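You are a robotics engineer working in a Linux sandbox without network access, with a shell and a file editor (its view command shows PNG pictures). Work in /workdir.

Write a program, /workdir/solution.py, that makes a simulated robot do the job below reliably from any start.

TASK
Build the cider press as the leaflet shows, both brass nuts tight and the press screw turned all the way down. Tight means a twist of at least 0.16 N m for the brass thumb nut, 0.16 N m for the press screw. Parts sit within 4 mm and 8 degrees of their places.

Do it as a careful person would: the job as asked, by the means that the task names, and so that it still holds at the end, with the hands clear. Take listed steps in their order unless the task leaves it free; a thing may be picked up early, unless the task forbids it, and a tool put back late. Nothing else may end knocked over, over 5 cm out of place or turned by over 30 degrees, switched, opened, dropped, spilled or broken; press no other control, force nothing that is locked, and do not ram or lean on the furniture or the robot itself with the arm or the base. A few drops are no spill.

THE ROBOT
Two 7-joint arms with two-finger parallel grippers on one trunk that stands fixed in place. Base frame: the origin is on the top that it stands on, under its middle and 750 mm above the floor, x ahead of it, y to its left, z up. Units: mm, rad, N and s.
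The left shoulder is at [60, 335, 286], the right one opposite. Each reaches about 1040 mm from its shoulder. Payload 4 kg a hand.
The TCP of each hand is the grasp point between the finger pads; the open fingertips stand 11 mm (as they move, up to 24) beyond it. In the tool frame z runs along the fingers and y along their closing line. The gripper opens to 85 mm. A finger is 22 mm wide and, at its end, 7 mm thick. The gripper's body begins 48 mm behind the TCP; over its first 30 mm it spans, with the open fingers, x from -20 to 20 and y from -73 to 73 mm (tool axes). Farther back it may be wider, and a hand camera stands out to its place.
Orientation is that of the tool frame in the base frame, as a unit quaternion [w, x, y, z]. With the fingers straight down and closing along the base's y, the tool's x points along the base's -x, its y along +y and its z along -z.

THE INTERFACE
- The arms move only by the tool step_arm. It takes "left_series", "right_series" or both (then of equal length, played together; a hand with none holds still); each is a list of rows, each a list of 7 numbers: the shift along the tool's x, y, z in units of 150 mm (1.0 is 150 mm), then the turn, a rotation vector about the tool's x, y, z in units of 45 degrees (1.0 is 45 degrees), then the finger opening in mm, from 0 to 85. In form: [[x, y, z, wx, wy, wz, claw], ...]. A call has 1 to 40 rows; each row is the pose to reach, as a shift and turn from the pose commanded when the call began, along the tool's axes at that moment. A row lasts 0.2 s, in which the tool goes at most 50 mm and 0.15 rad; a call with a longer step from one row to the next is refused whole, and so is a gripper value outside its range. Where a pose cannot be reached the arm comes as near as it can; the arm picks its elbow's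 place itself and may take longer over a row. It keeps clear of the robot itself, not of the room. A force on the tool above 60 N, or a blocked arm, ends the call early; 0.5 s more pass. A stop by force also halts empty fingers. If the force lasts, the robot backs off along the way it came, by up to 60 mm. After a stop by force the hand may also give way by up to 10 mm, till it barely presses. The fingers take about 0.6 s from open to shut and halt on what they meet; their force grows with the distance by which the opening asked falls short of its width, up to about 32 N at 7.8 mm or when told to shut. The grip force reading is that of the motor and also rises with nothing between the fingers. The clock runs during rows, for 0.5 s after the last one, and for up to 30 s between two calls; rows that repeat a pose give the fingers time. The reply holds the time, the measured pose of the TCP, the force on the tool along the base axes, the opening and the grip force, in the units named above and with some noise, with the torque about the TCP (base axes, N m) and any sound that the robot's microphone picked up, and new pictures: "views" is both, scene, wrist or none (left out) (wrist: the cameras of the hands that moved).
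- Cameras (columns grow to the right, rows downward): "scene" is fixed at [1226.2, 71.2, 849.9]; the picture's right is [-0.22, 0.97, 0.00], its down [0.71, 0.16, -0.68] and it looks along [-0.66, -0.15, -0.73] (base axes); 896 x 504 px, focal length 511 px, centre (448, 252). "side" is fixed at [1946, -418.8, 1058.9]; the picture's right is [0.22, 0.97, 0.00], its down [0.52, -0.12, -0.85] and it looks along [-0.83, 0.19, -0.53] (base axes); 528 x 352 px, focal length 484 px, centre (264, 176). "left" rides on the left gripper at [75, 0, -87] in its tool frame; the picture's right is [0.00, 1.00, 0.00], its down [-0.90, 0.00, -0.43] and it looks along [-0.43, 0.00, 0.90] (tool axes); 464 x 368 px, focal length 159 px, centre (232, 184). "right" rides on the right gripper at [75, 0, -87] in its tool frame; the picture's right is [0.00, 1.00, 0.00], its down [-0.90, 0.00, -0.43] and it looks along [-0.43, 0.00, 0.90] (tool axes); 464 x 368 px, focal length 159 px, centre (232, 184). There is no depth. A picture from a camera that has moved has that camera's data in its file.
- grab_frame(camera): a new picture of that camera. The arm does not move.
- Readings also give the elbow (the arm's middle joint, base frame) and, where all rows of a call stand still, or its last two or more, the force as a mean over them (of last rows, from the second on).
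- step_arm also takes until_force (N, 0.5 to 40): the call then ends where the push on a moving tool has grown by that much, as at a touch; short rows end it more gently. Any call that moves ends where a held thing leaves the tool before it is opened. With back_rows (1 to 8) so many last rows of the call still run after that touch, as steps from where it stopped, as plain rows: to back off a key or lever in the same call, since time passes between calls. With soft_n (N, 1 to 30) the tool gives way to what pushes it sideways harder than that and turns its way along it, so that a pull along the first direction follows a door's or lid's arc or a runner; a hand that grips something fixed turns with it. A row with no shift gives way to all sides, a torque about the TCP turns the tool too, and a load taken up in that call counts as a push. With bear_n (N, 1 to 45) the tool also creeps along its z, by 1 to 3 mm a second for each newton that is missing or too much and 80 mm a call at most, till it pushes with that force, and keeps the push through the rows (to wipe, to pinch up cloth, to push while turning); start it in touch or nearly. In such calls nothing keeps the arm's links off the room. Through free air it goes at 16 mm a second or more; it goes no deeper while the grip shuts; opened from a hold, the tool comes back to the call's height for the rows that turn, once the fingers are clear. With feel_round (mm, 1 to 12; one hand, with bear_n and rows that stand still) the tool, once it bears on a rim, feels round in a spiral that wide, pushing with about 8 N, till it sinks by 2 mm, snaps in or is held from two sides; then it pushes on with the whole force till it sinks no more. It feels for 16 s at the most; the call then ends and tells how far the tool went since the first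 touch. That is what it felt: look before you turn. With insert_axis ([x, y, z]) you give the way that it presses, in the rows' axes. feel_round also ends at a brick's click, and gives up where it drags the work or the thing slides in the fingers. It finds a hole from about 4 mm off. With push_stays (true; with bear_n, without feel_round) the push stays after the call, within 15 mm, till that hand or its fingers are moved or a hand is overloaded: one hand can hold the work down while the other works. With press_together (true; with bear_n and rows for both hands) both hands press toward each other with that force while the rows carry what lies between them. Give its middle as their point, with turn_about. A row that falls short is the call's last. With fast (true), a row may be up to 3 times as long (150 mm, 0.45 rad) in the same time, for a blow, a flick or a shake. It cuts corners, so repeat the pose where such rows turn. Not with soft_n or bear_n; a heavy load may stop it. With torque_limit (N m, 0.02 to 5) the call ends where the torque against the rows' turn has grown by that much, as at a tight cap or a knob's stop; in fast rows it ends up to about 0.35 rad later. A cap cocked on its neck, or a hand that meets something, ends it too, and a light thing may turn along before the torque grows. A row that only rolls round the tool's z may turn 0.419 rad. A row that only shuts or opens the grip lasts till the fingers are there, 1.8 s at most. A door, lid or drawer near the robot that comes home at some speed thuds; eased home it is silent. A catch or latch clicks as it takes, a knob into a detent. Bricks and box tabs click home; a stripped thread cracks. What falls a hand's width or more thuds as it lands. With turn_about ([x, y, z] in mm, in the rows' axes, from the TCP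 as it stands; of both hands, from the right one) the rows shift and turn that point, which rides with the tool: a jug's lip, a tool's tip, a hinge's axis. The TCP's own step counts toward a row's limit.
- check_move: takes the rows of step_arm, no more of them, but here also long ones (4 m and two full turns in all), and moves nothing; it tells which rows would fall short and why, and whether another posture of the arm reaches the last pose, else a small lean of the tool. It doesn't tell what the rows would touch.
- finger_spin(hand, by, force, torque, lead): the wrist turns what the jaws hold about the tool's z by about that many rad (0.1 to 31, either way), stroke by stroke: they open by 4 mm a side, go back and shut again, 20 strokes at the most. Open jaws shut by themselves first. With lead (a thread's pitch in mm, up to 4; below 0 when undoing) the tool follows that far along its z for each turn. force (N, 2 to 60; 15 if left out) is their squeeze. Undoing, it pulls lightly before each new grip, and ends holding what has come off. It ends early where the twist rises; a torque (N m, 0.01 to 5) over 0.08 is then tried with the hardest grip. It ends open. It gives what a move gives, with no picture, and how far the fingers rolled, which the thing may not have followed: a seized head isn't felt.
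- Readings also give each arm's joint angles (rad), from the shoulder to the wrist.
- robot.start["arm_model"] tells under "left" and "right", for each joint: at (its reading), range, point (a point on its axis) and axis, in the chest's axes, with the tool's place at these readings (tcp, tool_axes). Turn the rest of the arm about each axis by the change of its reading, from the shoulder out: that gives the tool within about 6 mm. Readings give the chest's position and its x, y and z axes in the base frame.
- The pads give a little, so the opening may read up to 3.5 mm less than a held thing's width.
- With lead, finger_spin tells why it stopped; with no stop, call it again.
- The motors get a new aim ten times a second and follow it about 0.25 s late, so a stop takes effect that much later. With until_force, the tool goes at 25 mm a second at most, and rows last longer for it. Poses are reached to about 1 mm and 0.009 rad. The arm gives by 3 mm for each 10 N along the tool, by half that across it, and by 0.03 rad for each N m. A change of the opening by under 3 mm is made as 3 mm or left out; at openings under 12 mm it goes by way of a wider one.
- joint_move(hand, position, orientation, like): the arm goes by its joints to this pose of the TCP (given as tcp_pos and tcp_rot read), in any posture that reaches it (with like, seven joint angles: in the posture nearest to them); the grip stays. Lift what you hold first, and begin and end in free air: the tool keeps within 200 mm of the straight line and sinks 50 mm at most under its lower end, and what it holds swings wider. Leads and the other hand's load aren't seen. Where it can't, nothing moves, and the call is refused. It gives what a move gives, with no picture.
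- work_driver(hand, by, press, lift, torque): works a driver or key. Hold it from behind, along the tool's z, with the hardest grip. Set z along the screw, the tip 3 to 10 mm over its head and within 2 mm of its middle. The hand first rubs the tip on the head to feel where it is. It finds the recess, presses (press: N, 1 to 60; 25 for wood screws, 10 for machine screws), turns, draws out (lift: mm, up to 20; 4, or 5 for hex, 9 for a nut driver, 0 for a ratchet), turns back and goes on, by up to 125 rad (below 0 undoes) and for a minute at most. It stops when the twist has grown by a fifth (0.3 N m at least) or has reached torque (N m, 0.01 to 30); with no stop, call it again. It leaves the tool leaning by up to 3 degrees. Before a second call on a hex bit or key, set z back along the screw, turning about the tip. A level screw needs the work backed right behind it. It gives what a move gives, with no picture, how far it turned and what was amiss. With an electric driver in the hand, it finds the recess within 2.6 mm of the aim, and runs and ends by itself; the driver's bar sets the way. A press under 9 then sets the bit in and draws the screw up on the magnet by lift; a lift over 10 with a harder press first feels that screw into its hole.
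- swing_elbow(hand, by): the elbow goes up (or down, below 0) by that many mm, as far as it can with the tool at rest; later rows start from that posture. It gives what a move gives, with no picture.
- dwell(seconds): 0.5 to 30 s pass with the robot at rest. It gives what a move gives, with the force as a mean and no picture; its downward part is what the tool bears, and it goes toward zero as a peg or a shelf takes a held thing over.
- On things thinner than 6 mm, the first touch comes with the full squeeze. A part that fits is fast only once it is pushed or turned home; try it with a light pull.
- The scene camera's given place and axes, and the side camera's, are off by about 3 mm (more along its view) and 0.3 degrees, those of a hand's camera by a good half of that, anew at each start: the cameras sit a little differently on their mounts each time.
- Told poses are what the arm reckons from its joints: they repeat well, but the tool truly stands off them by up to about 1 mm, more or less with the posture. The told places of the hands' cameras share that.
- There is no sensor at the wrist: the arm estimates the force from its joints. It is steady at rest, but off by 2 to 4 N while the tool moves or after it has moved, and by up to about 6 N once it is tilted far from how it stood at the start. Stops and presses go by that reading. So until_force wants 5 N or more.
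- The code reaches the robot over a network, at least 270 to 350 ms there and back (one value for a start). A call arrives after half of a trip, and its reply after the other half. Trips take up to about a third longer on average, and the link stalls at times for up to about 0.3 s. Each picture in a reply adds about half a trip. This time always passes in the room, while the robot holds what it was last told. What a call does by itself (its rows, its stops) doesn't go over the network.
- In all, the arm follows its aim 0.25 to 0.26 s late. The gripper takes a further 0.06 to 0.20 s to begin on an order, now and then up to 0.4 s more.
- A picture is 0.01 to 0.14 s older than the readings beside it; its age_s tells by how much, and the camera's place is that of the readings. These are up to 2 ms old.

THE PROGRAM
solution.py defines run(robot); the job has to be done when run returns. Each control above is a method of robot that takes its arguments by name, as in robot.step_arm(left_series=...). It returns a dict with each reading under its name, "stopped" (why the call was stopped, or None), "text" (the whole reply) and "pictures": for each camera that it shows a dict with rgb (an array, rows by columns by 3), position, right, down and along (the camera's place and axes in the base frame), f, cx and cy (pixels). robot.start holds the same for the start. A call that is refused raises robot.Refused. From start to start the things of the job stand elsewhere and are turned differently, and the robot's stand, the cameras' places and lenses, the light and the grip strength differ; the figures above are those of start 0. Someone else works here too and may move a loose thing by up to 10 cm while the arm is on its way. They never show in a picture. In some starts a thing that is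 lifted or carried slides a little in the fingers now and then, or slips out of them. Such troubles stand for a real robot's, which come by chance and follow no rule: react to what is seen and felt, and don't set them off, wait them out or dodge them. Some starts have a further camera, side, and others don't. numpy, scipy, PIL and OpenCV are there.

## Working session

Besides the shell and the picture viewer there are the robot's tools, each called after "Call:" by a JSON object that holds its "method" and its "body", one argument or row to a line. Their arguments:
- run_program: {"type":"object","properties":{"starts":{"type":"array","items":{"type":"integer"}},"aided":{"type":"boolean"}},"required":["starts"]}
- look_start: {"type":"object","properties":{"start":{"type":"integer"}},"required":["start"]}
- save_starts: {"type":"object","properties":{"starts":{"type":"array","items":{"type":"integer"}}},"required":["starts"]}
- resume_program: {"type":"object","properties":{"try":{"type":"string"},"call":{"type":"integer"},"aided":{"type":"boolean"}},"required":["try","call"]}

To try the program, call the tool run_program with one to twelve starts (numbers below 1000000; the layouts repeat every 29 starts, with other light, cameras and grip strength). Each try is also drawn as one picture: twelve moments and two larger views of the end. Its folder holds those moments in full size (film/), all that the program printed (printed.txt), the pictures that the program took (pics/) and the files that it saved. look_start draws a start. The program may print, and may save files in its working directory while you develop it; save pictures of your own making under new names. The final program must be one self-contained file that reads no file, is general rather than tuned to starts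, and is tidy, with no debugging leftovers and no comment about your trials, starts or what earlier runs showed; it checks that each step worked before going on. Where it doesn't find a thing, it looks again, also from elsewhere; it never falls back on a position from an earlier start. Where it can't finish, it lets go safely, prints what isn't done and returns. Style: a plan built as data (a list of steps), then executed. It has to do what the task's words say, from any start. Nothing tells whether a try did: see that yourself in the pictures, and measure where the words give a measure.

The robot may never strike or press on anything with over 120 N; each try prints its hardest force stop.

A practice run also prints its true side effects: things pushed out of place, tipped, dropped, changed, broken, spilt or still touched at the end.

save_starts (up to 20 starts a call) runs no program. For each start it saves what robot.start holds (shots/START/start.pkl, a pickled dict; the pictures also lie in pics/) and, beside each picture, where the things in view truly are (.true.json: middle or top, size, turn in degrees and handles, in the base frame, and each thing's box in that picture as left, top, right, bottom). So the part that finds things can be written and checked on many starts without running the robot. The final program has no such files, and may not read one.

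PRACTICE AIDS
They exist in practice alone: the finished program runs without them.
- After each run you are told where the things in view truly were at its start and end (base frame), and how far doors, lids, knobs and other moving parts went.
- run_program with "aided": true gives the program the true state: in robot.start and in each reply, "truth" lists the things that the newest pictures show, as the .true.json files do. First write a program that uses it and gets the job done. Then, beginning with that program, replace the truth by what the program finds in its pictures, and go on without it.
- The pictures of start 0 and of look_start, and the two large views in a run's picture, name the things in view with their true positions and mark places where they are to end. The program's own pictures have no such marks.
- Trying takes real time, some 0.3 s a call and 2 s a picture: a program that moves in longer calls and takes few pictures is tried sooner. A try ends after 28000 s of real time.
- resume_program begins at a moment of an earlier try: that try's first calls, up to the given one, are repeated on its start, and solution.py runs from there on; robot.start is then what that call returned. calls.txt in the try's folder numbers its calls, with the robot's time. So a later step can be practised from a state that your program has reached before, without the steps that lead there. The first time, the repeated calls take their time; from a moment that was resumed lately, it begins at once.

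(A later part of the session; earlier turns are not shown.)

```bash
cd /workdir && cat src/60_find.py src/65_grasp.py
```

```text
# ---------------------------------------------------------------- finding

MAP_STEP, RELIEF_STEP = 3.5, 1.25
LEANS = [np.eye(4)[None]] + [np.array([turn(circle(lean * DEG, azimuth))
                                       for lean in (-58, -42, -28, -17, -8, 0, 8, 17, 28, 42, 58)])
                             for azimuth in all_round(8)[:4]]
FREE_PLAY = (3, 3, 2, 0.1, 0.1, 0.1)
LEVEL_PLAY = (3, 3, 1e-3, 1e-5, 1e-5, 0.1)
RACK_PLAY = (0.2, 2, 1e-3, 0.003, 0.01, 0.03)
FAINT, FAIR, CLEAR, SURE = 0.22, 0.3, 0.35, 0.55
NEAR, WIDE = 18.0, 120.0
# The kinds that are searched for together, and the support from afar that spares them a closer look.
LOOK_ALIKES = {(HOOP,): CLEAR, (BEAM,): CLEAR, (PLUNGER,): CLEAR, (SCREW,): CLEAR, (NUT, CAP): SURE, (STAVE,): SURE}


def colour_map(views, colour, points, screens=()):
    """How much each point has this colour, as a mean over the views that see it; near views count more."""
    flat = points.reshape(-1, 3)
    total, weight = np.zeros(len(flat)), np.full(len(flat), 0.1)
    for view in views:
        seen = np.flatnonzero(view.sees(flat, screens))
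        sharpness = np.square(view.focal / np.linalg.norm(flat[seen] - view.eye, axis=1))
        total[seen] += sharpness * view.sample(colour, view.project(flat[seen]))
        weight[seen] += sharpness
    return (total / weight).reshape(points.shape[:-1]).astype(np.float32)


def footprint_match(values, points, band):
    """For each cell of the map, how much more the footprint of these points has the colour than its surround."""
    cells = np.round(points[:, :2] / MAP_STEP).astype(int)
    half = np.abs(cells).max() + band + 2
    inside = np.zeros((2 * half + 1,) * 2, bool)
    inside[tuple((cells + half).T)] = True
    inside = ndimage.binary_closing(inside, np.ones((3, 3)))
    around = ndimage.binary_dilation(inside, iterations=band + 1) & ~ndimage.binary_dilation(inside)
    return cv2.filter2D(values, -1, inside / inside.sum() - around / around.sum())


def find_press(views):
    """The rough pose of the press, by the shape of its red tray; None if it is not seen."""
    grid = plane_grid(np.arange(60, 1000, MAP_STEP), np.arange(-520, 560, MAP_STEP))
    red = colour_map(views, "red", grid + 28 * Z)
    tray = skin_of(TRAY, 3)
    tray = tray[np.hypot(tray[:, 0], tray[:, 1]) > 48]
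    best_match, best_pose = 0.4, None
    for yaw in all_round(120):
        match = footprint_match(red, carry(turn(Z * yaw), tray), 4)
        if match.max() > best_match:
            best_match, best_pose = match.max(), shift(grid.reshape(-1, 3)[match.argmax()]) @ turn(Z * yaw)
    return best_pose


def bench_grid(bench):
    return carry(bench.press, plane_grid(np.arange(-500, 580, MAP_STEP), np.arange(-250, 340, MAP_STEP)))


def peaks_of(match, count, least):
    """The cells of the highest separate peaks of the map."""
    cells = np.argwhere((match == ndimage.maximum_filter(match, 9)) & (match > least))
    return [tuple(cell) for cell in cells[np.argsort(-match[tuple(cells.T)])[:count]]]


def find_leaflet(views, bench):
    """The leaflet behind the board, first by the pale strip along its foot; None if it is not seen."""
    grid = carry(bench.press, plane_grid(np.arange(-450, 450, MAP_STEP), np.arange(145, 380, MAP_STEP)))
    pale = colour_map(views, "pale", grid + 5 * Z, bench.screens())
    strip = LEAFLET.skin[LEAFLET.skin[:, 2] < 15]
    yaws = np.arange(-40, 41, 1.5) * DEG
    matches = np.array([footprint_match(pale, carry(turn(Z * yaw) @ LEAFLET_LEAN, strip), 3) for yaw in yaws])
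    views = [view.coarser(carry(bench.press, 200 * Y), 4.0) for view in views]
    for k, row, column in peaks_of(matches, 8, 0.02):
        foot = shift(grid[row, column]) @ frame(bench.press[:3, :3]) @ turn(Z * yaws[k])
        fit = best_of(refine(LEAFLET, foot @ shift(along, -4, 0) @ LEAFLET_LEAN, views, (20, 8, 1, 0.02, 0.002, 0.05),
                             pivot=foot) for along in (-40, -20, 0, 20, 40))
        if fit.support > 0.58:
            return Thing(LEAFLET, fit.pose)
    return None


def find_cloth(views, bench):
    """The largest patch of warm colour off the board, if it is larger than any part; else None."""
    grid = bench_grid(bench)
    warm = colour_map(views, "warm", grid + 25 * Z, bench.screens(bench.cloth)) > 0.4
    patches, _ = ndimage.label(ndimage.binary_opening(warm & (bench.above_ground(grid + 40 * Z) > 39), iterations=2))
    cloth = patches == np.argmax(np.bincount(patches.ravel(), minlength=2)[1:]) + 1
    if cloth.sum() * MAP_STEP ** 2 < 13000:
        return None
    return Thing(Kind("cloth", None, [Round(22, (0, 55), at[:2]) for at in grid[::8, ::8][cloth[::8, ::8]]]), np.eye(4))


def likely_places(kind, views, bench, count):
    """The places where the pictures have most the colour and footprint of this kind, each with how well it matches."""
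    grid = bench_grid(bench)
    maps, best = {}, np.zeros(grid.shape[:2])
    for attitude in kind.attitudes:
        bulk = carry(attitude, kind.skin)
        bulk[:, 2] -= bulk[:, 2].min()
        height = min((17, 35, 58), key=lambda level: abs(5 - carry(attitude, kind.skin)[:, 2].min() - level))
        if height not in maps:
            maps[height] = colour_map(views, kind.colour, grid + height * Z, bench.screens())
        best = np.maximum(best, footprint_match(maps[height], bulk[np.abs(bulk[:, 2] + BOARD_TOP - height) < 25], 3))
    best *= (1 - bench.doubt_of(kind, grid)) ** 2 * (np.linalg.norm(grid, axis=-1) > ROOM_ROUND_TRUNK)
    if bench.leaflet:
        across, behind, _ = np.moveaxis(carry(inverse(bench.leaflet.pose), grid), -1, 0)
        best[(behind > 0) & (np.abs(across) < 260)] = 0
    if bench.cloth and kind.colour in ("warm", "oak"):
        best[distance_to(bench.cloth.kind.solids, grid) < 25] = 0
    return [(grid[cell], best[cell]) for cell in peaks_of(best, count, 0.12)]


def best_views(views, point, screens, count):
    """The sharpest views that have a free sight of what is round the point."""
    around = point + np.r_[np.eye(3), -np.eye(3)[:2]] * 12
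    merits = [np.mean(view.sees(around, screens)) ** 2 / np.linalg.norm(view.eye - point) for view in views]
    return [views[k] for k in np.argsort(merits)[:-count - 1:-1] if merits[k] > 0]


def resting_poses(kind, place, spread, bench, ignore):
    """The poses in which a part could rest with its core within spread of the place: in each of its attitudes,
    and leaning from these as far as what lies under it lets it sink."""
    stride, middle = 2 + (spread > 40), shift(*place[:2], 0) @ frame(bench.press[:3, :3])
    count = int(spread / RELIEF_STEP / stride)
    margin = int(np.linalg.norm(kind.pith - kind.core, axis=1).max() / RELIEF_STEP) + 1
    ticks = np.arange(-count, count + 1) * stride * RELIEF_STEP
    relief = bench.relief(middle, RELIEF_STEP, count * stride + margin, ignore)
    under = np.lib.stride_tricks.sliding_window_view(relief, (2 * count * stride + 1,) * 2)[..., ::stride, ::stride]
    found = []
    for attitude, leans in itertools.product(kind.attitudes, LEANS):
        points = carry_each(leans @ attitude, kind.pith).astype(np.float32)
        across, along = np.moveaxis(np.round(points[..., :2] / RELIEF_STEP).astype(int) + margin, -1, 0)
        heights = (under[across, along] - points[..., 2, None, None]).max(1) + PITH_DEPTH
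        rests = heights == ndimage.minimum_filter1d(heights, 3, axis=0)
        rests[[0, len(leans) // 2, -1]] &= len(leans) == 1
        lean, i, j = np.nonzero(rests)
        poses = leans[lean] @ attitude
        poses[:, :3, 3] += np.c_[ticks[i], ticks[j], heights[rests]]
        found.append((middle @ poses).astype(np.float32))
    return np.concatenate(found)


def best_poses(kind, poses, views, count):
    """Those of the poses that the views bear out best, each well apart from the better ones."""
    for stride, most in ((6, len(poses) // 20 + 300), (1, 2000)):
        poses = poses[np.argsort(-likeness(kind, poses, views, stride))[:most]]
    marks = carry_each(poses, kind.bounds.middle + np.diag(kind.bounds.half))
    while count and len(poses):
        yield shift(poses[0, :3, 3]) @ turn(untwist(poses[0])[3:])
        same = carry_each(poses[0] @ kind.twins, kind.bounds.middle + np.diag(kind.bounds.half))
        apart = np.linalg.norm(marks[:, None] - same, axis=-1).max(-1).min(-1) > 3 + kind.size / 10
        poses, marks, count = poses[apart], marks[apart], count - 1


def levelled(fit, bench):
    """The fit's pose set flat on the ground under it, if it is nearly so and there is room for that; else None."""
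    kind, core = fit.kind, carry(fit.pose, fit.kind.core)
    axes = fit.pose[:3, :3].T[0 if kind is STAVE else 2:]
    up = max(np.r_[axes, -axes], key=lambda axis: axis[2])
    level = swing(up, Z) @ frame(fit.pose[:3, :3]) @ shift(-kind.core)
    ground = BOARD_TOP * (core[2] - bench.above_ground(core) > BOARD_TOP - 0.01)
    level = shift(*core[:2], ground - carry(level, kind.skin)[:, 2].min()) @ level
    near = angle_between(up, Z) < 12 * DEG and abs(carry(level, kind.core)[2] - core[2]) < 4
    return level if near and bench.above_ground(carry(level, kind.skin)).min() > -1 else None


def refit(kind, pose, views, bench, ignore):
    """The fit of a part that has not changed its height or tilt."""
    return refine(kind, pose, views, LEVEL_PLAY, bench.screens(ignore))


def is_still_there(thing, views, bench):
    """Whether the views bear out a known thing. Among the rack's many edges, a stave is told by its colour."""
    if bench.rack_place(thing.kind, thing.pose) is None:
        close = best_views(views, thing.top, bench.screens(thing), 4)
        return refit(thing.kind, thing.pose, close, bench, thing).support > FAINT
    line = carry(thing.pose, np.arange(45, 85, 4)[:, None] * Z)
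    sides = [view for view in views if view.sees(line).all() and angle_between(view.eye - line[-1], Z) > 15 * DEG]
    return not sides or np.mean([view.sample("warm", view.project(line)) for view in sides]) > 0.45


def colour_share(fit, views, screens):
    """How much of what the views should show of the part has its colour."""
    kind, values = fit.kind, [np.zeros(1)]
    for view in views:
        eye = carry(inverse(fit.pose), view.eye)
        points = carry(fit.pose, kind.skin[~hidden_by(kind.solids, kind.skin, eye, -0.2)])
        values.append(view.sample(kind.colour, view.project(points))[view.sees(points, screens)])
    return np.concatenate(values).mean()


def hole_clarity(kind, pose, views, screens, unseen):
    """How clearly the views show the rim of the hole in a nut or cap; unseen if it is hidden from them."""
    values = []
    for view in views:
        edges = outline(kind, pose, view, screens)
        points, normals, inward = (part[np.hypot(*edges.points[:, :2].T) < kind.solids[0].bore + 1] for part in edges)
        values.extend(2 * edge_clarity(view, view.project(carry(pose, points)), normals, 0 * inward, kind.colour))
    return np.mean(values or unseen)


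def credit(fit, views, bench, ignore):
    """How far a fit is to be believed. A stave's straight edges match much else, so its ends have to show too,
    unless the rack hides its foot. A nut and the cap's two faces are told apart by their holes."""
    kind, screens = fit.kind, bench.screens(ignore)
    if kind is STAVE and bench.rack_place(kind, fit.pose) is None:
        return ramp(likeness(kind, fit.pose[None], views)[0], 0.1, 0.36)
    belief = ramp(colour_share(fit, views, screens), 0, 0.5 if kind is STAVE else 0.3)
    if kind in (NUT, CAP):
        belief *= ramp(hole_clarity(kind, fit.pose, views, screens, 1), -0.35, 0.3)
    if kind is CAP:
        belief *= ramp(hole_clarity(kind, fit.pose @ shift(2 * kind.core) @ OVER, views, screens, 0), 1.4, 0.2)
    return belief * (1 - bench.doubt_of(kind, carry(fit.pose, kind.core)))


def locate(kind, place, views, bench, known=None, spread=NEAR):
    """The best fit of a part whose core lies about over this place, in any way that it can lie there.
    Known is the thing that it is taken to be, if any."""
    screens = bench.screens(known)
    top = np.r_[place[:2], max(place[2], BOARD_TOP + kind.bounds.high[2])]
    views = best_views(views, top, screens, 4) if len(views) > 4 else views
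    rough_views = [view.coarser(place, 1.8) for view in views]
    trials = list(best_poses(kind, resting_poses(kind, place, spread, bench, known), rough_views, int(5 + spread / 5)))
    fits = [Fit(kind, trials[0], 0.0)]
    for pose in trials + ([known.pose] if known and known.kind is kind else []):
        pose = refine(kind, pose, rough_views, FREE_PLAY, screens, reaches=(4, 3)).pose
        fit = refine(kind, pose, views, FREE_PLAY, screens)
        racked, level = bench.rack_place(kind, fit.pose), levelled(fit, bench)
        if racked is not None:
            fit = refine(kind, racked, views, RACK_PLAY, screens)
        elif level is not None:
            fit = best_of([refit(kind, level, views, bench, known), fit._replace(support=0.7 * fit.support)])
        skin = carry(fit.pose, kind.skin)
        sunk = max(-bench.above_ground(skin).min(), 0)
        lower = skin[np.argsort(skin[:, 2])[:len(skin) * 3 // 4]]
        if sunk < 3 and bench.room(np.insert(lower, 3, 0, 1), known) > -5.5:
            fits.append(Fit(kind, shift(0, 0, sunk) @ fit.pose, fit.support * credit(fit, views, bench, known)))
    return best_of(fits)


# ---------------------------------------------------------------- choosing a grasp

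APPROACH, LET_GO_BY, AMPLE_ROOM, LEAST_ROOM = 45.0, 8.0, 3.5, 0.7
GRASP_TILTS = np.array([10, 20, 30, 40, 47, 54, 60, 75, 90]) * DEG
MOST_LEAN = 60 * DEG
Transfer = namedtuple("Transfer", "arm grasp width opening goal merit")


@functools.cache
def grasps_of(kind):
    """Poses of the hand in the part's frame, the part's width there, their costs, and the fingertips' corners.
    A tilted pad reaches past the hold's line with one corner, and down along it with the other."""
    layouts = [(0, PAD_HALF_WIDTH, share) for share in (1, 0.7, 0.4)]
    layouts += itertools.product(np.r_[GRASP_TILTS, -GRASP_TILTS], (3.6, 6.5, 9.5, 12, 15), (1.6, 1, 0.6))
    grasps = []
    for hold, (tilt, past, share) in itertools.product(kind.holds, layouts):
        middle = (np.sign(tilt) * (past - PAD_HALF_WIDTH * np.cos(tilt)), 0,
                  share * hold.depth - PAD_HALF_WIDTH * abs(np.sin(tilt)))
        tips = pointing_down(0) @ shift(middle) @ turn(Y * tilt)
        line = np.linspace(-hold.span, hold.span, 9)[:, None] * Z - np.sign(tilt) * hold.girth * X
        across, _, beyond = carry(inverse(tips), line).T
        covered = ramp(np.minimum(PAD_HALF_WIDTH - np.abs(across), -beyond), -1, 4).mean()
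        cost = hold.cost + 1.2 * (1 - covered) + 0.03 * abs(across[4]) + 0.5 * np.sqrt(abs(tilt))
        corners = [(x * PAD_HALF_WIDTH, y * (hold.width / 2 + PAD_THICKNESS), fingertip(hold.width))
                   for x, y in itertools.product((-1, 1), repeat=2)]
        if covered > 0.5:
            grasps.append((hold.pose @ tips @ shift(0, 0, -fingertip(hold.width)), hold.width, cost, corners))
    return tuple(map(np.array, zip(*grasps)))


def best_with_room(hopes, room_of, to_beat):
    """The merit and number of the best choice. Each has a hope, which lack of room then lessens."""
    best = to_beat, None
    for k in np.argsort(-hopes, kind="stable"):
        if hopes[k] <= best[0] + 0.05:
            break
        room = room_of(k)
        if room > LEAST_ROOM and hopes[k] + np.sqrt(room / AMPLE_ROOM) - 1 > best[0]:
            best = hopes[k] + np.sqrt(room / AMPLE_ROOM) - 1, k
    return best


def plan_transfer(thing, goals, bench, arms, most_lean=MOST_LEAN, rise=APPROACH):
    """The best arm (the first is favoured), grasp and goal to take the thing to one of the goals, coming
    down on it from this far up with the hand leaning no more than this; None if there is no way."""
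    twins = thing.kind.twins
    grasps, widths, costs, corners = grasps_of(thing.kind)
    picks, places = thing.pose @ twins @ grasps[:, None], goals @ grasps[:, None]

    def hopes_at(poses, lean):
        usable = bench.above_ground(carry_each(poses, corners[:, None])).min(-1) > LEAST_ROOM
        usable &= angle_between(poses[..., :3, 2], -Z) < lean + 2 * DEG
        ease = np.array([arm.ease(poses) for arm in arms])
        hopes = np.where(usable & (ease > 0), np.sqrt(np.maximum(ease, 0)) - costs[:, None], -np.inf)
        return hopes - 0.1 * np.arange(len(arms))[:, None, None]

    def room_to_pick(arm, pose, width):
        """The room that the hand has on its way in and up again, and the opening that gives it most."""
        room = bench.room(arm.body([pose], width), thing, AMPLE_ROOM)
        if room <= LEAST_ROOM:
            return room, width
        room = bench.room(arm.body([shift(0, 0, up) @ pose for up in (20, APPROACH)], width), thing, room)
        way = [pose @ shift(0, 0, -back) for back in (0, 14, 28, APPROACH)]
        return max((bench.room(arm.body(way, opening), enough=room), opening) for opening in width + (9, 14))

    def room_to_place(arm, pose, width):
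        retreat = [pose @ shift(0, 0, -back) for back in (0, 22, APPROACH)]
        room = bench.room(arm.body(retreat, width + LET_GO_BY), thing, AMPLE_ROOM)
        way = [shift(0, 0, height) @ pose for height in np.arange(0, rise, 20)]
        return room if room <= LEAST_ROOM else bench.room(arm.body(way, width), thing, room)

    pick_hopes, place_hopes = hopes_at(picks, 70 * DEG), hopes_at(places, most_lean)
    hopes = np.minimum(pick_hopes.max(-1), place_hopes.max(-1))
    best, best_merit = None, -np.inf
    for a, g in zip(*np.unravel_index(np.argsort(-hopes, None, kind="stable"), hopes.shape)):
        if hopes[a, g] <= best_merit + 0.05:
            break
        arm, width = arms[a], widths[g]
        pick_merit, i = best_with_room(pick_hopes[a, g], lambda i: room_to_pick(arm, picks[g, i], width)[0], best_merit)
        if i is not None:
            merit, k = best_with_room(place_hopes[a, g], lambda k: room_to_place(arm, places[g, k], width), best_merit)
            if k is not None:
                opening, best_merit = room_to_pick(arm, picks[g, i], width)[1], min(pick_merit, merit)
                best = Transfer(arm, twins[i] @ grasps[g], width, opening, goals[k] @ inverse(twins[i]), best_merit)
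    return best


def free_poses(attitudes, thing, bench, arms, count=4):
    """The thing's poses on the board, in these attitudes and facing all ways, where it has most room and is best
    reached: so many for each way, well apart."""
    places = np.array([shift(x, y, BOARD_TOP) for x in range(-210, 371, 20) for y in range(-130, 111, 20)])
    hands = bench.press @ places[:, None] @ np.array([pointing_down(yaw) for yaw in all_round(4)])
    eases = np.max([arm.ease(hands) for arm in arms], (0, 2))
    for attitude in itertools.chain(*map(thing.kind.facing_all_ways, attitudes)):
        skins = carry_each(places @ attitude, thing.kind.skin)
        rooms = [bench.room_beside(np.insert(carry(bench.press, skin), 3, 0, 1), thing, 80.0) for skin in skins]
        margins = -BOARD.distance(skins * (1, 1, 0) + BOARD.middle * Z).max(1)
        merits = np.min([np.array(rooms) / 80, margins / 25, eases], 0)
        least = max(0.1, merits.max() / 3)
        for _ in range(count):
            if merits.max() > least:
                best = places[merits.argmax()]
                merits[np.linalg.norm(places - best, axis=(1, 2)) < 70] = 0
                yield bench.press @ best @ attitude


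def plan_regrasp(thing, plan_finish, bench, arms):
    """A transfer to where the thing is easier to take: upright, else on its side as it is best to go on from.
    None if there is no way. Plan_finish plans the last transfer of a thing on a bench."""
    kind, stand = thing.kind, bench.press @ shift(*STAND_PLACE, BOARD_TOP)
    upright = [stand] if kind is SCREW else free_poses([np.eye(4)], thing, bench, arms, 7)
    upright = [pose for pose in upright if plan_finish(*bench.imagine(thing, pose))]

    def plan_upright(thing, bench):
        goals = [pose @ fit for pose in upright for fit in kind.fits]
        return plan_transfer(thing, np.array(goals), bench, arms) if goals else None

    def plan_lying():
        best, best_merit = None, -np.inf
        for pose in free_poses(kind.on_side, thing, bench, arms):
            transfer = plan_transfer(thing, pose @ kind.twins, bench, arms)
            imagined = bench.imagine(thing, pose)
            onward = transfer and (plan_finish(*imagined) or plan_upright(*imagined))
            if onward and transfer.merit + onward.merit > best_merit:
                best, best_merit = transfer, transfer.merit + onward.merit
        return best

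    return plan_upright(thing, bench) or plan_lying()


def plan_drag(thing, bench, arms):
    """How to slide a hemmed-in thing to where it can be taken, with the shut fingertips pressed on it:
    the arm, the hand's pose on the thing, and the shift. None if there is no way."""
    def room(step):
        return bench.room(np.insert(carry(step @ thing.pose, thing.kind.skin), 3, 0, 1), thing)

    def off_board(step):
        return BOARD.distance(carry(inverse(bench.press) @ step, thing.core * (1, 1, 0)))

    def can_take(step):
        moved, after = bench.imagine(thing, step @ thing.pose)
        return plan_transfer(moved, moved.pose @ thing.kind.twins, after, arms)

    hands = [(arm, shift(thing.top + fingertip(0) * Z) @ pointing_down(yaw)) for arm in arms for yaw in all_round(12)]
    hands.sort(key=lambda pair: -pair[0].ease(pair[1]))
    for distance, azimuth in itertools.product(range(35, 200, 20), heading(thing.pose[:3, 2]) + all_round(8)):
        track = [shift(circle(along, azimuth)) for along in range(0, distance + 1, 5)]
        if (all(room(step) > min(room(track[0]), 0) - 1.5 for step in track)
                and off_board(track[-1]) <= max(off_board(track[0]), -8) and can_take(track[-4])):
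            for arm, hand in hands:
                poses = np.array([step @ hand for step in track[::3] + [shift(0, 0, APPROACH)]])
                if arm.ease(poses).min() > 0 and bench.room(arm.body(poses, 0), thing) > -0.5:
                    return arm, hand, track[-1]
    return None
```

```bash
cd /workdir && cat src/40_arm.py src/70_work.py
```

```text
# ---------------------------------------------------------------- moving

UPPER_ARM, FOREARM, WRIST_TO_TCP = 421.0, 314.0, 310.0
ROOM_ROUND_LINKS, ROOM_ROUND_TRUNK = 64.0, 140.0
CRUISE_STRIDE = 35.0
Posture = namedtuple("Posture", "elbow wrist length lean bend sway roll")
Load = namedtuple("Load", "kind pose width origin")


def roll_between(start, end):
    """The roll about the tool's axis that is left once that axis has swung into place."""
    return heading((swing(start[:3, 2], end[:3, 2]) @ start)[:3, :3].T @ end[:3, 0])


def poses_between(start, end, stride, full_turns=0):
    """Poses in even steps up to the end: the tool's axis swings over while the tool rolls about it."""
    lean, way = untwist(swing(start[:3, 2], end[:3, 2]))[3:], end[:3, 3] - start[:3, 3]
    roll = roll_between(start, end) + 2 * np.pi * full_turns
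    rows = max(np.linalg.norm(way) / stride, np.linalg.norm([roll, *lean]) / 0.14, 1e-6)
    return [frame((turn(share * lean) @ start @ turn(share * roll * Z))[:3, :3], start[:3, 3] + share * way)
            for share in np.linspace(0, 1, int(np.ceil(rows)) + 1)[1:]]


class Arm:
    """One arm with its hand and camera."""

    def __init__(self, robot, side):
        self.robot, self.side = robot, side
        self.model = model = {name: np.array(value) for name, value in robot.start["arm_model"][side].items()}
        self.chest = frame(np.transpose(robot.start["chest axes"]), robot.start["chest position"])
        self.shoulder = carry(self.chest, model["point"][1])
        self.swivel_sense = np.sign(model["axis"][0][2])
        self.roll_sense = np.sign(np.dot(model["axis"][6], model["tool_axes"][2]))
        outward = np.sign(self.shoulder[1])
        self.home = shift(self.shoulder + (450, 150 * outward, 54)) @ pointing_down(-outward)
        self.mount = np.eye(4)
        self.load = None
        self.follow(robot.start)
        self.opening = min(self.width, 85.0)

    @property
    def held(self):
        return Thing(self.load.kind, self.pose @ self.load.pose)

    def follow(self, reply, wanted=None):
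        """Takes in the readings and keeps track of the commanded pose (aim), from which the next rows count.
        Tells whether the wanted pose was reached."""
        w, x, y, z = reply[self.side + "_tcp_rot"]
        self.pose = frame(Rotation.from_quat([x, y, z, w]).as_matrix(), reply[self.side + "_tcp_pos"])
        self.width = reply[self.side + "_grip_width"]
        self.elbow = np.array(reply[self.side + "_elbow"])
        self.joints = np.array(reply[self.side + "_joint angles"])
        self.reply = reply
        off = None if wanted is None else untwist(inverse(wanted) @ self.pose)
        if off is None or np.abs(off / np.repeat([7, 0.05], 3)).max() > 1:
            self.aim, self.doubt = self.pose, 1.0
            return False
        self.doubt = min(1.0, self.doubt + np.linalg.norm(wanted[:3, 3] - self.aim[:3, 3]) / 800)
        self.aim = wanted @ twist(off * self.doubt)
        self.doubt = max(0.2, self.doubt / (1 + self.doubt))
        return True

    def look(self, press):
        self.play([self.aim], views="wrist")
        return View(self.reply["pictures"][self.side], press, (self.pose, self.width), self.mount)

    def posture(self, poses):
        """How the arm stands at these poses with its elbow up: the wrist's distance from the shoulder,
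        how far the upper arm leans out, how much the wrist bends, how far aside from downward, and its roll."""
        wrist = poses[..., :3, 3] - WRIST_TO_TCP * poses[..., :3, 2]
        length = np.linalg.norm(wrist - self.shoulder, axis=-1, keepdims=True)
        out = (wrist - self.shoulder) / length
        along = np.clip((length ** 2 + UPPER_ARM ** 2 - FOREARM ** 2) / (2 * length), -UPPER_ARM, UPPER_ARM)
        elbow = self.shoulder + along * out + np.sqrt(UPPER_ARM ** 2 - along ** 2) * unit(Z - out * out[..., 2:])
        lean = angle_between(out, Z) - np.arccos(along[..., 0] / UPPER_ARM)
        forearm, aside = unit(wrist - elbow), unit(np.cross(Z, out))
        x, y, z = np.einsum("...i,...ij->j...", forearm, poses[..., :3, :3])
        sway = angle_between(poses[..., :3, 2] - z[..., None] * forearm, np.cross(aside, forearm))
        return Posture(elbow, wrist, length[..., 0], lean, np.arccos(np.clip(z, -1, 1)), sway, -np.arctan2(y, x))

    def leeway(self, points):
        """How far the points stay from the other arm, which leans forward from its shoulder."""
        ahead = points[..., 0] - self.shoulder[0] - 0.4 * np.maximum(points[..., 2] - self.shoulder[2], 0)
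        return np.hypot(ahead, points[..., 1] + self.shoulder[1])

    def ease(self, poses):
        """How well the arm reaches these poses, clear of the robot itself: below 0 not at all, 1 with room to spare."""
        _, wrist, length, lean, bend, sway, roll = self.posture(poses)
        leeway = np.minimum(self.leeway(wrist), self.leeway(carry_each(poses, CAMERA_PLACE[None])[..., 0, :]) + 12)
        return np.min([np.ones_like(length), (722 - length) / 60, (length - 260) / 40, (lean - 0.12) / 0.35,
                       (bend - 0.3) / 0.3, (1.95 - bend) / 0.2, (2 - sway) / 0.6, (2.7 - np.abs(roll)) / 0.5,
                       (wrist[..., 0] - 130) / 40, (leeway - 112) / 30,
                       (np.linalg.norm(poses[..., :2, 3], axis=-1) - ROOM_ROUND_TRUNK) / 40], 0)

    def body(self, poses, opening, load=None):
        """Points on the arm, the hand and its load at these poses, each with the room to keep round it."""
        poses, skin = np.array(poses), hand_skin(round(opening))
        if load:
            skin = np.r_[skin, np.insert(carry(load.pose, load.kind.skin), 3, 0.0, 1)]
        hand = np.c_[carry_each(poses, skin[:, :3]).reshape(-1, 3), np.tile(skin[:, 3], len(poses))]
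        elbow, wrist = self.posture(poses)[:2]
        links = np.r_[np.linspace(0.8 * self.shoulder + 0.2 * elbow, elbow, 12), np.linspace(elbow, wrist, 10)]
        return np.r_[hand, np.insert(links.reshape(-1, 3), 3, ROOM_ROUND_LINKS, 1)]

    def raised(self, pose, height, righted=0.0):
        """The pose lifted to at least this height, with this share of its lean taken out, and moved in or out
        as far as the arm's reach then asks. A righted hand keeps the roll of its wrist."""
        if pose[2, 3] >= height and not righted:
            return pose
        roll = self.posture(pose).roll
        attitude = turn(righted * untwist(swing(pose[:3, 2], -Z))[3:]) @ pose
        pose = frame(attitude[:3, :3], (*pose[:2, 3], max(pose[2, 3], height)))
        inward = unit((self.shoulder - self.posture(pose).wrist) * (1, 1, 0))
        while self.posture(pose).length > 705:
            pose = shift(5 * inward) @ pose
        while self.posture(pose).lean < 0.12 and self.posture(pose).length < 700:
            pose = shift(-5 * inward) @ pose
        return pose @ turn(Z * (roll - self.posture(pose).roll)) if righted else pose

    def path(self, stops, stride):
        """Poses from the present aim through the stops, by the shortest way."""
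        return [pose for start, end in zip([self.aim, *stops], stops) for pose in poses_between(start, end, stride)]

    def route(self, stops):
        """Poses from the present aim through the stops, rolling the way that keeps the wrist off its stop."""
        poses, wound = [self.aim], self.joints[6] * self.roll_sense
        for end in stops:
            shortest, end_roll = wound + roll_between(poses[-1], end), self.posture(end).roll
            wound = end_roll if abs(end_roll) < 2.8 else shortest
            poses += poses_between(poses[-1], end, CRUISE_STRIDE, round((wound - shortest) / (2 * np.pi)))
        return poses[1:]

    def play(self, poses, views="none", **options):
        """Runs through the poses, in as many calls as it takes. Tells whether something stopped the arm."""
        while poses:
            moves = [untwist(inverse(self.aim) @ pose) for pose in poses[:40]]
            count = next((k for k, move in enumerate(moves) if np.linalg.norm(move[3:]) > 2.8), len(moves))
            rows = [[*(move[:3] / 150).tolist(), *(move[3:] / (45 * DEG)).tolist(), float(self.opening)]
                    for move in moves[:count]]
            end, poses = poses[count - 1], poses[count:]
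            reply = self.robot.step_arm(views=views, **{self.side + "_series": rows}, **options)
            reached = self.follow(reply, None if reply["stopped"] else end)
            if self.load and self.width < self.load.width - 3:
                raise self.load_trouble()
            if reply["stopped"]:
                return True
            if not reached:
                raise Trouble(f"the {self.side} arm fell short of its pose")
        return False

    def load_trouble(self):
        """What it means that the fingers have shut further on their load."""
        part = self.held
        if self.width < 3 or "left the tool" in (self.reply["stopped"] or ""):
            self.load = None
            return Trouble(f"the {part.kind.name} slipped out of the fingers", part)
        self.load = self.load._replace(width=self.width)
        return Trouble(f"the {part.kind.name} turned in the fingers")

    def run_through(self, poses, **options):
        """Plays the poses where nothing should be in the way."""
        if self.play(poses, **options):
            raise Trouble(f"the {self.side} arm was stopped: {self.reply['stopped']}")

    def cruise(self, poses):
        """Moves through free air in short legs, bringing the elbow up after each."""
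        for first in range(0, len(poses), 10):
            self.run_through(poses[first:first + 10])
            self.lift_elbow()

    def creep(self, *stops):
        """Moves slowly between things, and gives up on meeting one."""
        self.run_through(self.path(stops, 8.0), until_force=16)

    def feel(self, stop, force=7):
        """Moves on to a light touch; tells whether there was one."""
        return self.play(self.path([stop], 3.0), until_force=force)

    def grip(self, opening):
        self.opening = opening
        self.play([self.aim])

    def lift_elbow(self):
        sag = self.posture(self.pose).elbow[2] - self.elbow[2]
        if sag > 15:
            self.follow(self.robot.swing_elbow(hand=self.side, by=float(min(sag, 200))), self.aim)

    def is_tangled(self):
        """Whether the joints stand otherwise than posture takes them to."""
        return min(self.joints[1] + 0.2, self.joints[3], self.joints[5]) < 0 or np.abs(self.joints[[2, 4]]).max() > 2.3

    def pose_at(self, joints):
        model, pose = self.model, self.chest
        for point, axis, angle in zip(model["point"], model["axis"], joints - model["at"]):
            pose = pose @ shift(point) @ turn(axis * angle) @ shift(-point)
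        return pose @ frame(model["tool_axes"].T, model["tcp"])

    def go_by_joints(self, joints):
        pose = self.pose_at(joints)
        x, y, z, w = Rotation.from_matrix(pose[:3, :3]).as_quat().tolist()
        self.follow(self.robot.joint_move(hand=self.side, position=pose[:3, 3].tolist(), orientation=[w, x, y, z],
                                          like=joints.tolist()))

    def untangle(self):
        """Goes by the joints to over its home, elbow up: in one move, or else in small ones that stay high."""
        _, wrist, _, lean, bend, _, roll = self.posture(self.home)
        goal = np.array([self.swivel_sense * heading(wrist - self.shoulder), lean, 0, 1.15, 0, bend,
                         self.roll_sense * roll])
        for count in (1, 12):
            way = np.linspace(self.joints, goal, count + 1)[1:]
            if all(self.pose_at(joints)[2, 3] > min(self.pose[2, 3], 280) - 20 for joints in way):
                with contextlib.suppress(self.robot.Refused):
                    for joints in way:
                        self.go_by_joints(joints)
                    return
        raise Trouble(f"the {self.side} arm finds no way home")


# ---------------------------------------------------------------- getting about

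CRUISE_HEIGHTS = (0, 140, 180, 220, 260, 300, 340, 380)
TALLEST_LOOSE = 100.0
LOOKING_OPENING = 24.0
GREAT_PROMISE = 1.0
CALIBRATION_TOUR = ((-60, 340, -100), (60, 230, -100), (0, 230, 0), (-40, 230, 100))
SURVEY_TOUR = ((-330, 60), (-320, -110), (-170, -130), (-130, 110), (50, -140), (110, 130), (230, -120), (300, 60),
               (410, -70))


def outlooks():
    """Attitudes of the hand, with a line of sight of its camera and what each costs."""
    leans = [(np.eye(4), 0.0)] + [(turn(circle(lean, azimuth)), 0.8 * lean)
                                  for lean in (20 * DEG, 40 * DEG) for azimuth in all_round(8)]
    sights = [(unit(np.array(sight)), cost) for sight, cost in
              (((-0.25, 0, 1), 0.0), ((-0.15, 0.5, 1), 0.15), ((-0.15, -0.5, 1), 0.15))]
    for (lean, lean_cost), yaw, (sight, sight_cost) in itertools.product(leans, all_round(12), sights):
        attitude = lean @ pointing_down(yaw)
        yield attitude, carry(attitude, sight), lean_cost + sight_cost


OUTLOOK_ATTITUDES, OUTLOOK_SIGHTS, OUTLOOK_COSTS = map(np.array, zip(*outlooks()))


class Worker:
    """The robot at its bench: it moves the arms about and looks at things."""

    def __init__(self, robot):
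        self.robot = robot
        self.arms = [Arm(robot, "left"), Arm(robot, "right")]
        self.bench = Bench()
        self.surveys = itertools.count()
        hands = {arm.side: (arm.pose, arm.width) for arm in self.arms}
        self.first_views = [View(picture, hand=hands.get(name)) for name, picture in robot.start["pictures"].items()]

    def use(self, arm):
        if arm is not self.arm:
            self.park()
            self.arm = arm

    def park(self):
        arm = self.arm
        if arm.is_tangled():
            with contextlib.suppress(Trouble):
                arm.run_through(arm.path([arm.raised(arm.aim, arm.home[2, 3])], CRUISE_STRIDE))
            arm.untangle()
        self.travel(arm.home)

    def travel(self, goal):
        """Goes up, across and down to the goal, on the lowest route that is clear and suits the arm."""
        arm, routes = self.arm, []

        def room(poses, floor=-np.inf):
            body = arm.body(poses, max(arm.width, arm.opening), arm.load)
            return min(self.bench.room(body), (body[:, 2] - floor).min() + 15)

        least_room = 0.8 * min(room([arm.aim]), room([goal]), 12) - 0.6
        least_ease = min(arm.ease(arm.aim), arm.ease(goal), 0) - 0.15
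        for height, righted in itertools.product(CRUISE_HEIGHTS, (0, 0.5, 1)):
            stops = [arm.raised(arm.aim, height, righted), arm.raised(goal, height, righted), goal]
            rising, across, whole = (arm.route(stops[:count]) for count in (1, 2, 3))
            cramped = max(18 - room(across[len(rising) - 1:], TALLEST_LOOSE), least_room - room(whole), 0)
            strained = max(least_ease - arm.ease(np.array(whole)).min(), 0)
            routes.append((cramped + 8 * strained, whole))
            if not cramped and not strained:
                break
        arm.cruise(min(routes, key=lambda route: route[0])[1])

    def look(self):
        return self.arm.look(self.bench.press)

    def look_at(self, target, distance, earlier=(), arms=None, ignore=None, through=False):
        """A new view of the target from about this distance, and from another side than the earlier ones.
        With through, it does not matter what stands before the target."""
        options = []
        for arm, stretch in itertools.product(arms or self.arms, (1, 1.25, 1.6, 2.2)):
            eyes = target - stretch * distance * OUTLOOK_SIGHTS
            poses = OUTLOOK_ATTITUDES.copy()
            poses[:, :3, 3] = eyes - poses[:, :3, :3] @ CAMERA_PLACE
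            ease = arm.ease(poses)
            merit = ease - OUTLOOK_COSTS - np.log(stretch) - 0.15 * (arm is not self.arm)
            merit -= 0.03 * np.abs(arm.posture(poses).roll - arm.posture(arm.aim).roll)
            for view in earlier:
                merit -= ramp(angle_between(eyes - target, view.eye - target), 40 * DEG, 0)
            options += [(merit[k], arm, poses[k], eyes[k]) for k in np.flatnonzero(ease > 0.1)]
        for _, arm, pose, eye in sorted(options, key=lambda option: -option[0]):
            if ((through or in_sight(target[None], eye, self.bench.screens(ignore))[0])
                    and self.bench.room(arm.body([pose], LOOKING_OPENING, arm.load)) > 14):
                self.use(arm)
                arm.opening = LOOKING_OPENING
                self.travel(pose)
                return self.look()
        raise NoOutlook("there is no clear place to look from")

    def look_round(self, target, distance, count=2, ignore=None, through=False):
        """Views of the target from so many sides, all with the same camera."""
        views = []
        for _ in range(count):
            views.append(self.look_at(target, distance, views, views and [self.arm], ignore, through))
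        return views

    def room_views(self):
        cameras = [name for name in self.robot.start["pictures"] if name in ("scene", "side")]
        return [View(self.robot.grab_frame(camera=name)["pictures"][name], self.bench.press) for name in cameras]

    def over_press(self, aside, height, yaw):
        """A pose with the camera over the press: higher where something is in the way, leaning where the reach asks."""
        arm, middle = self.arm, self.bench.press[:3, 3]
        for lean, rise in itertools.product((0, 10, -10, 20, -20, 30, 40), range(0, 200, 10)):
            eye = spot(middle, heading(middle - arm.shoulder)) @ turn(-Y * lean * DEG) @ shift(0, 0, height + rise)
            pose = eye @ pointing_down(yaw * DEG) @ shift(aside * Y - CAMERA_PLACE)
            if arm.ease(pose) > 0.1 and self.bench.room(arm.body([pose], arm.opening)) >= 18:
                return pose
        raise NoOutlook(f"the {arm.side} hand cannot be brought over the press")

    def calibrate(self):
        """Looks at the sieve from several sides, to learn the press's pose and how the camera sits on the hand.
        Gives the views, or None if they do not show the sieve."""
        arm, bench, views = self.arm, self.bench, []
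        for stop in CALIBRATION_TOUR:
            self.travel(self.over_press(*stop))
            views.append(self.look())
            rough = fit_sieve(views[-1:], bench.press, arm.mount, 16)
            if rough and len(views) < 3:
                bench.press = rough[0]
        fine = fit_sieve(views, bench.press, arm.mount, 6, 1)
        if not fine:
            return None
        bench.press, arm.mount = fine
        for view in views:
            view.press, view.pose = bench.press, view.told @ arm.mount
        return views

    def sight_press(self, views):
        """Finds the press roughly; if these views do not show it, with the hands moved out of the way."""
        self.bench.press = find_press(views)
        if self.bench.press is None:
            for arm in self.arms:
                arm.untangle()
            self.bench.press = find_press(self.room_views() + [arm.look(None) for arm in self.arms])
        if self.bench.press is None:
            raise Trouble("the base of the press was not found")

    def get_bearings(self):
        """Finds the press, takes both hands out of the way and calibrates their cameras. Gives the views taken."""
        self.sight_press(self.first_views)
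        for arm in self.arms:
            self.arm, arm.opening = arm, LOOKING_OPENING
            self.park()
        views = []
        for arm in self.arms:
            self.use(arm)
            tour = self.calibrate()
            if not tour:
                self.sight_press([self.look()] + self.room_views())
                tour = self.calibrate()
            if not tour:
                raise Trouble("the sieve of the press was not found")
            views += tour
        self.bench.loose = [Thing(STAVE, self.bench.press @ place) for place in RACK_PLACES]
        return views

    def leads(self, kinds, count, views, far_views):
        """Fits of what may be things of these kinds, each with a place and its promise: first round where one was
        lost, then wherever the views have their colour."""
        bench = self.bench
        for lost in [thing for thing in reversed(bench.lost) if thing.kind in kinds]:
            with contextlib.suppress(NoOutlook):
                place = np.r_[lost.core[:2], 30]
                fit = locate(lost.kind, place, self.look_round(place, 230, 4, through=True), bench, spread=WIDE)
                if fit.support > FAINT:
                    yield fit, place, GREAT_PROMISE
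        for place, match in likely_places(kinds[0], views + far_views, bench, count + 8):
            yield best_of(locate(kind, place, views, bench) for kind in kinds), place, match

    def search(self, kinds, count, views, far_views):
        """Adds up to so many things of these kinds to the loose ones. Doubtful places get a closer look:
        at once if they promise much, else after all leads."""
        bench, doubtful = self.bench, []
        enough = len(bench.loose) + count

        def look_closer(place):
            with contextlib.suppress(NoOutlook):
                close = self.look_round(place, 170 + kinds[0].size / 2, 3)
                fit = best_of(locate(kind, place, close, bench) for kind in kinds)
                if fit.support > CLEAR:
                    bench.loose.insert(0, Thing(fit.kind, fit.pose))

        for fit, place, promise in self.leads(kinds, count, views, far_views):
            place = carry(fit.pose, fit.kind.core) if fit.support > FAINT else place + (BOARD_TOP * Z + fit.kind.core)
            if fit.support > LOOK_ALIKES[kinds]:
                bench.loose.insert(0, Thing(fit.kind, fit.pose))
            elif promise >= GREAT_PROMISE:
                look_closer(place)
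            else:
                doubtful.append((fit.support + promise, place))
            if len(bench.loose) == enough:
                return
        for _, place in sorted(doubtful, key=lambda pair: -pair[0]):
            if len(bench.loose) < enough:
                look_closer(place)

    def survey(self, wanted, earlier=()):
        """Looks all over the bench, checks the known loose things and searches for the missing ones."""
        bench, views = self.bench, list(earlier)
        aside = circle(25, 2.4 * next(self.surveys))
        for place in SURVEY_TOUR:
            with contextlib.suppress(NoOutlook):
                views.append(self.look_at(carry(bench.press, aside + (*place, 45)), 260, through=True))
        far_views = self.room_views()
        bench.leaflet = bench.leaflet or find_leaflet(views + far_views, bench)
        bench.cloth = find_cloth(views + far_views, bench)
        for thing in [thing for thing in bench.loose if not is_still_there(thing, views, bench)]:
            bench.loose.remove(thing)
            bench.lost.append(thing)

        def missing(kinds):
            return sum(kind in kinds for kind in wanted) - sum(thing.kind in kinds for thing in bench.loose)

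        for kinds in LOOK_ALIKES:
            if missing(kinds) > 0:
                self.search(kinds, missing(kinds), views, far_views)
            if missing(kinds) <= 0:
                bench.lost = [thing for thing in bench.lost if thing.kind not in kinds]
```

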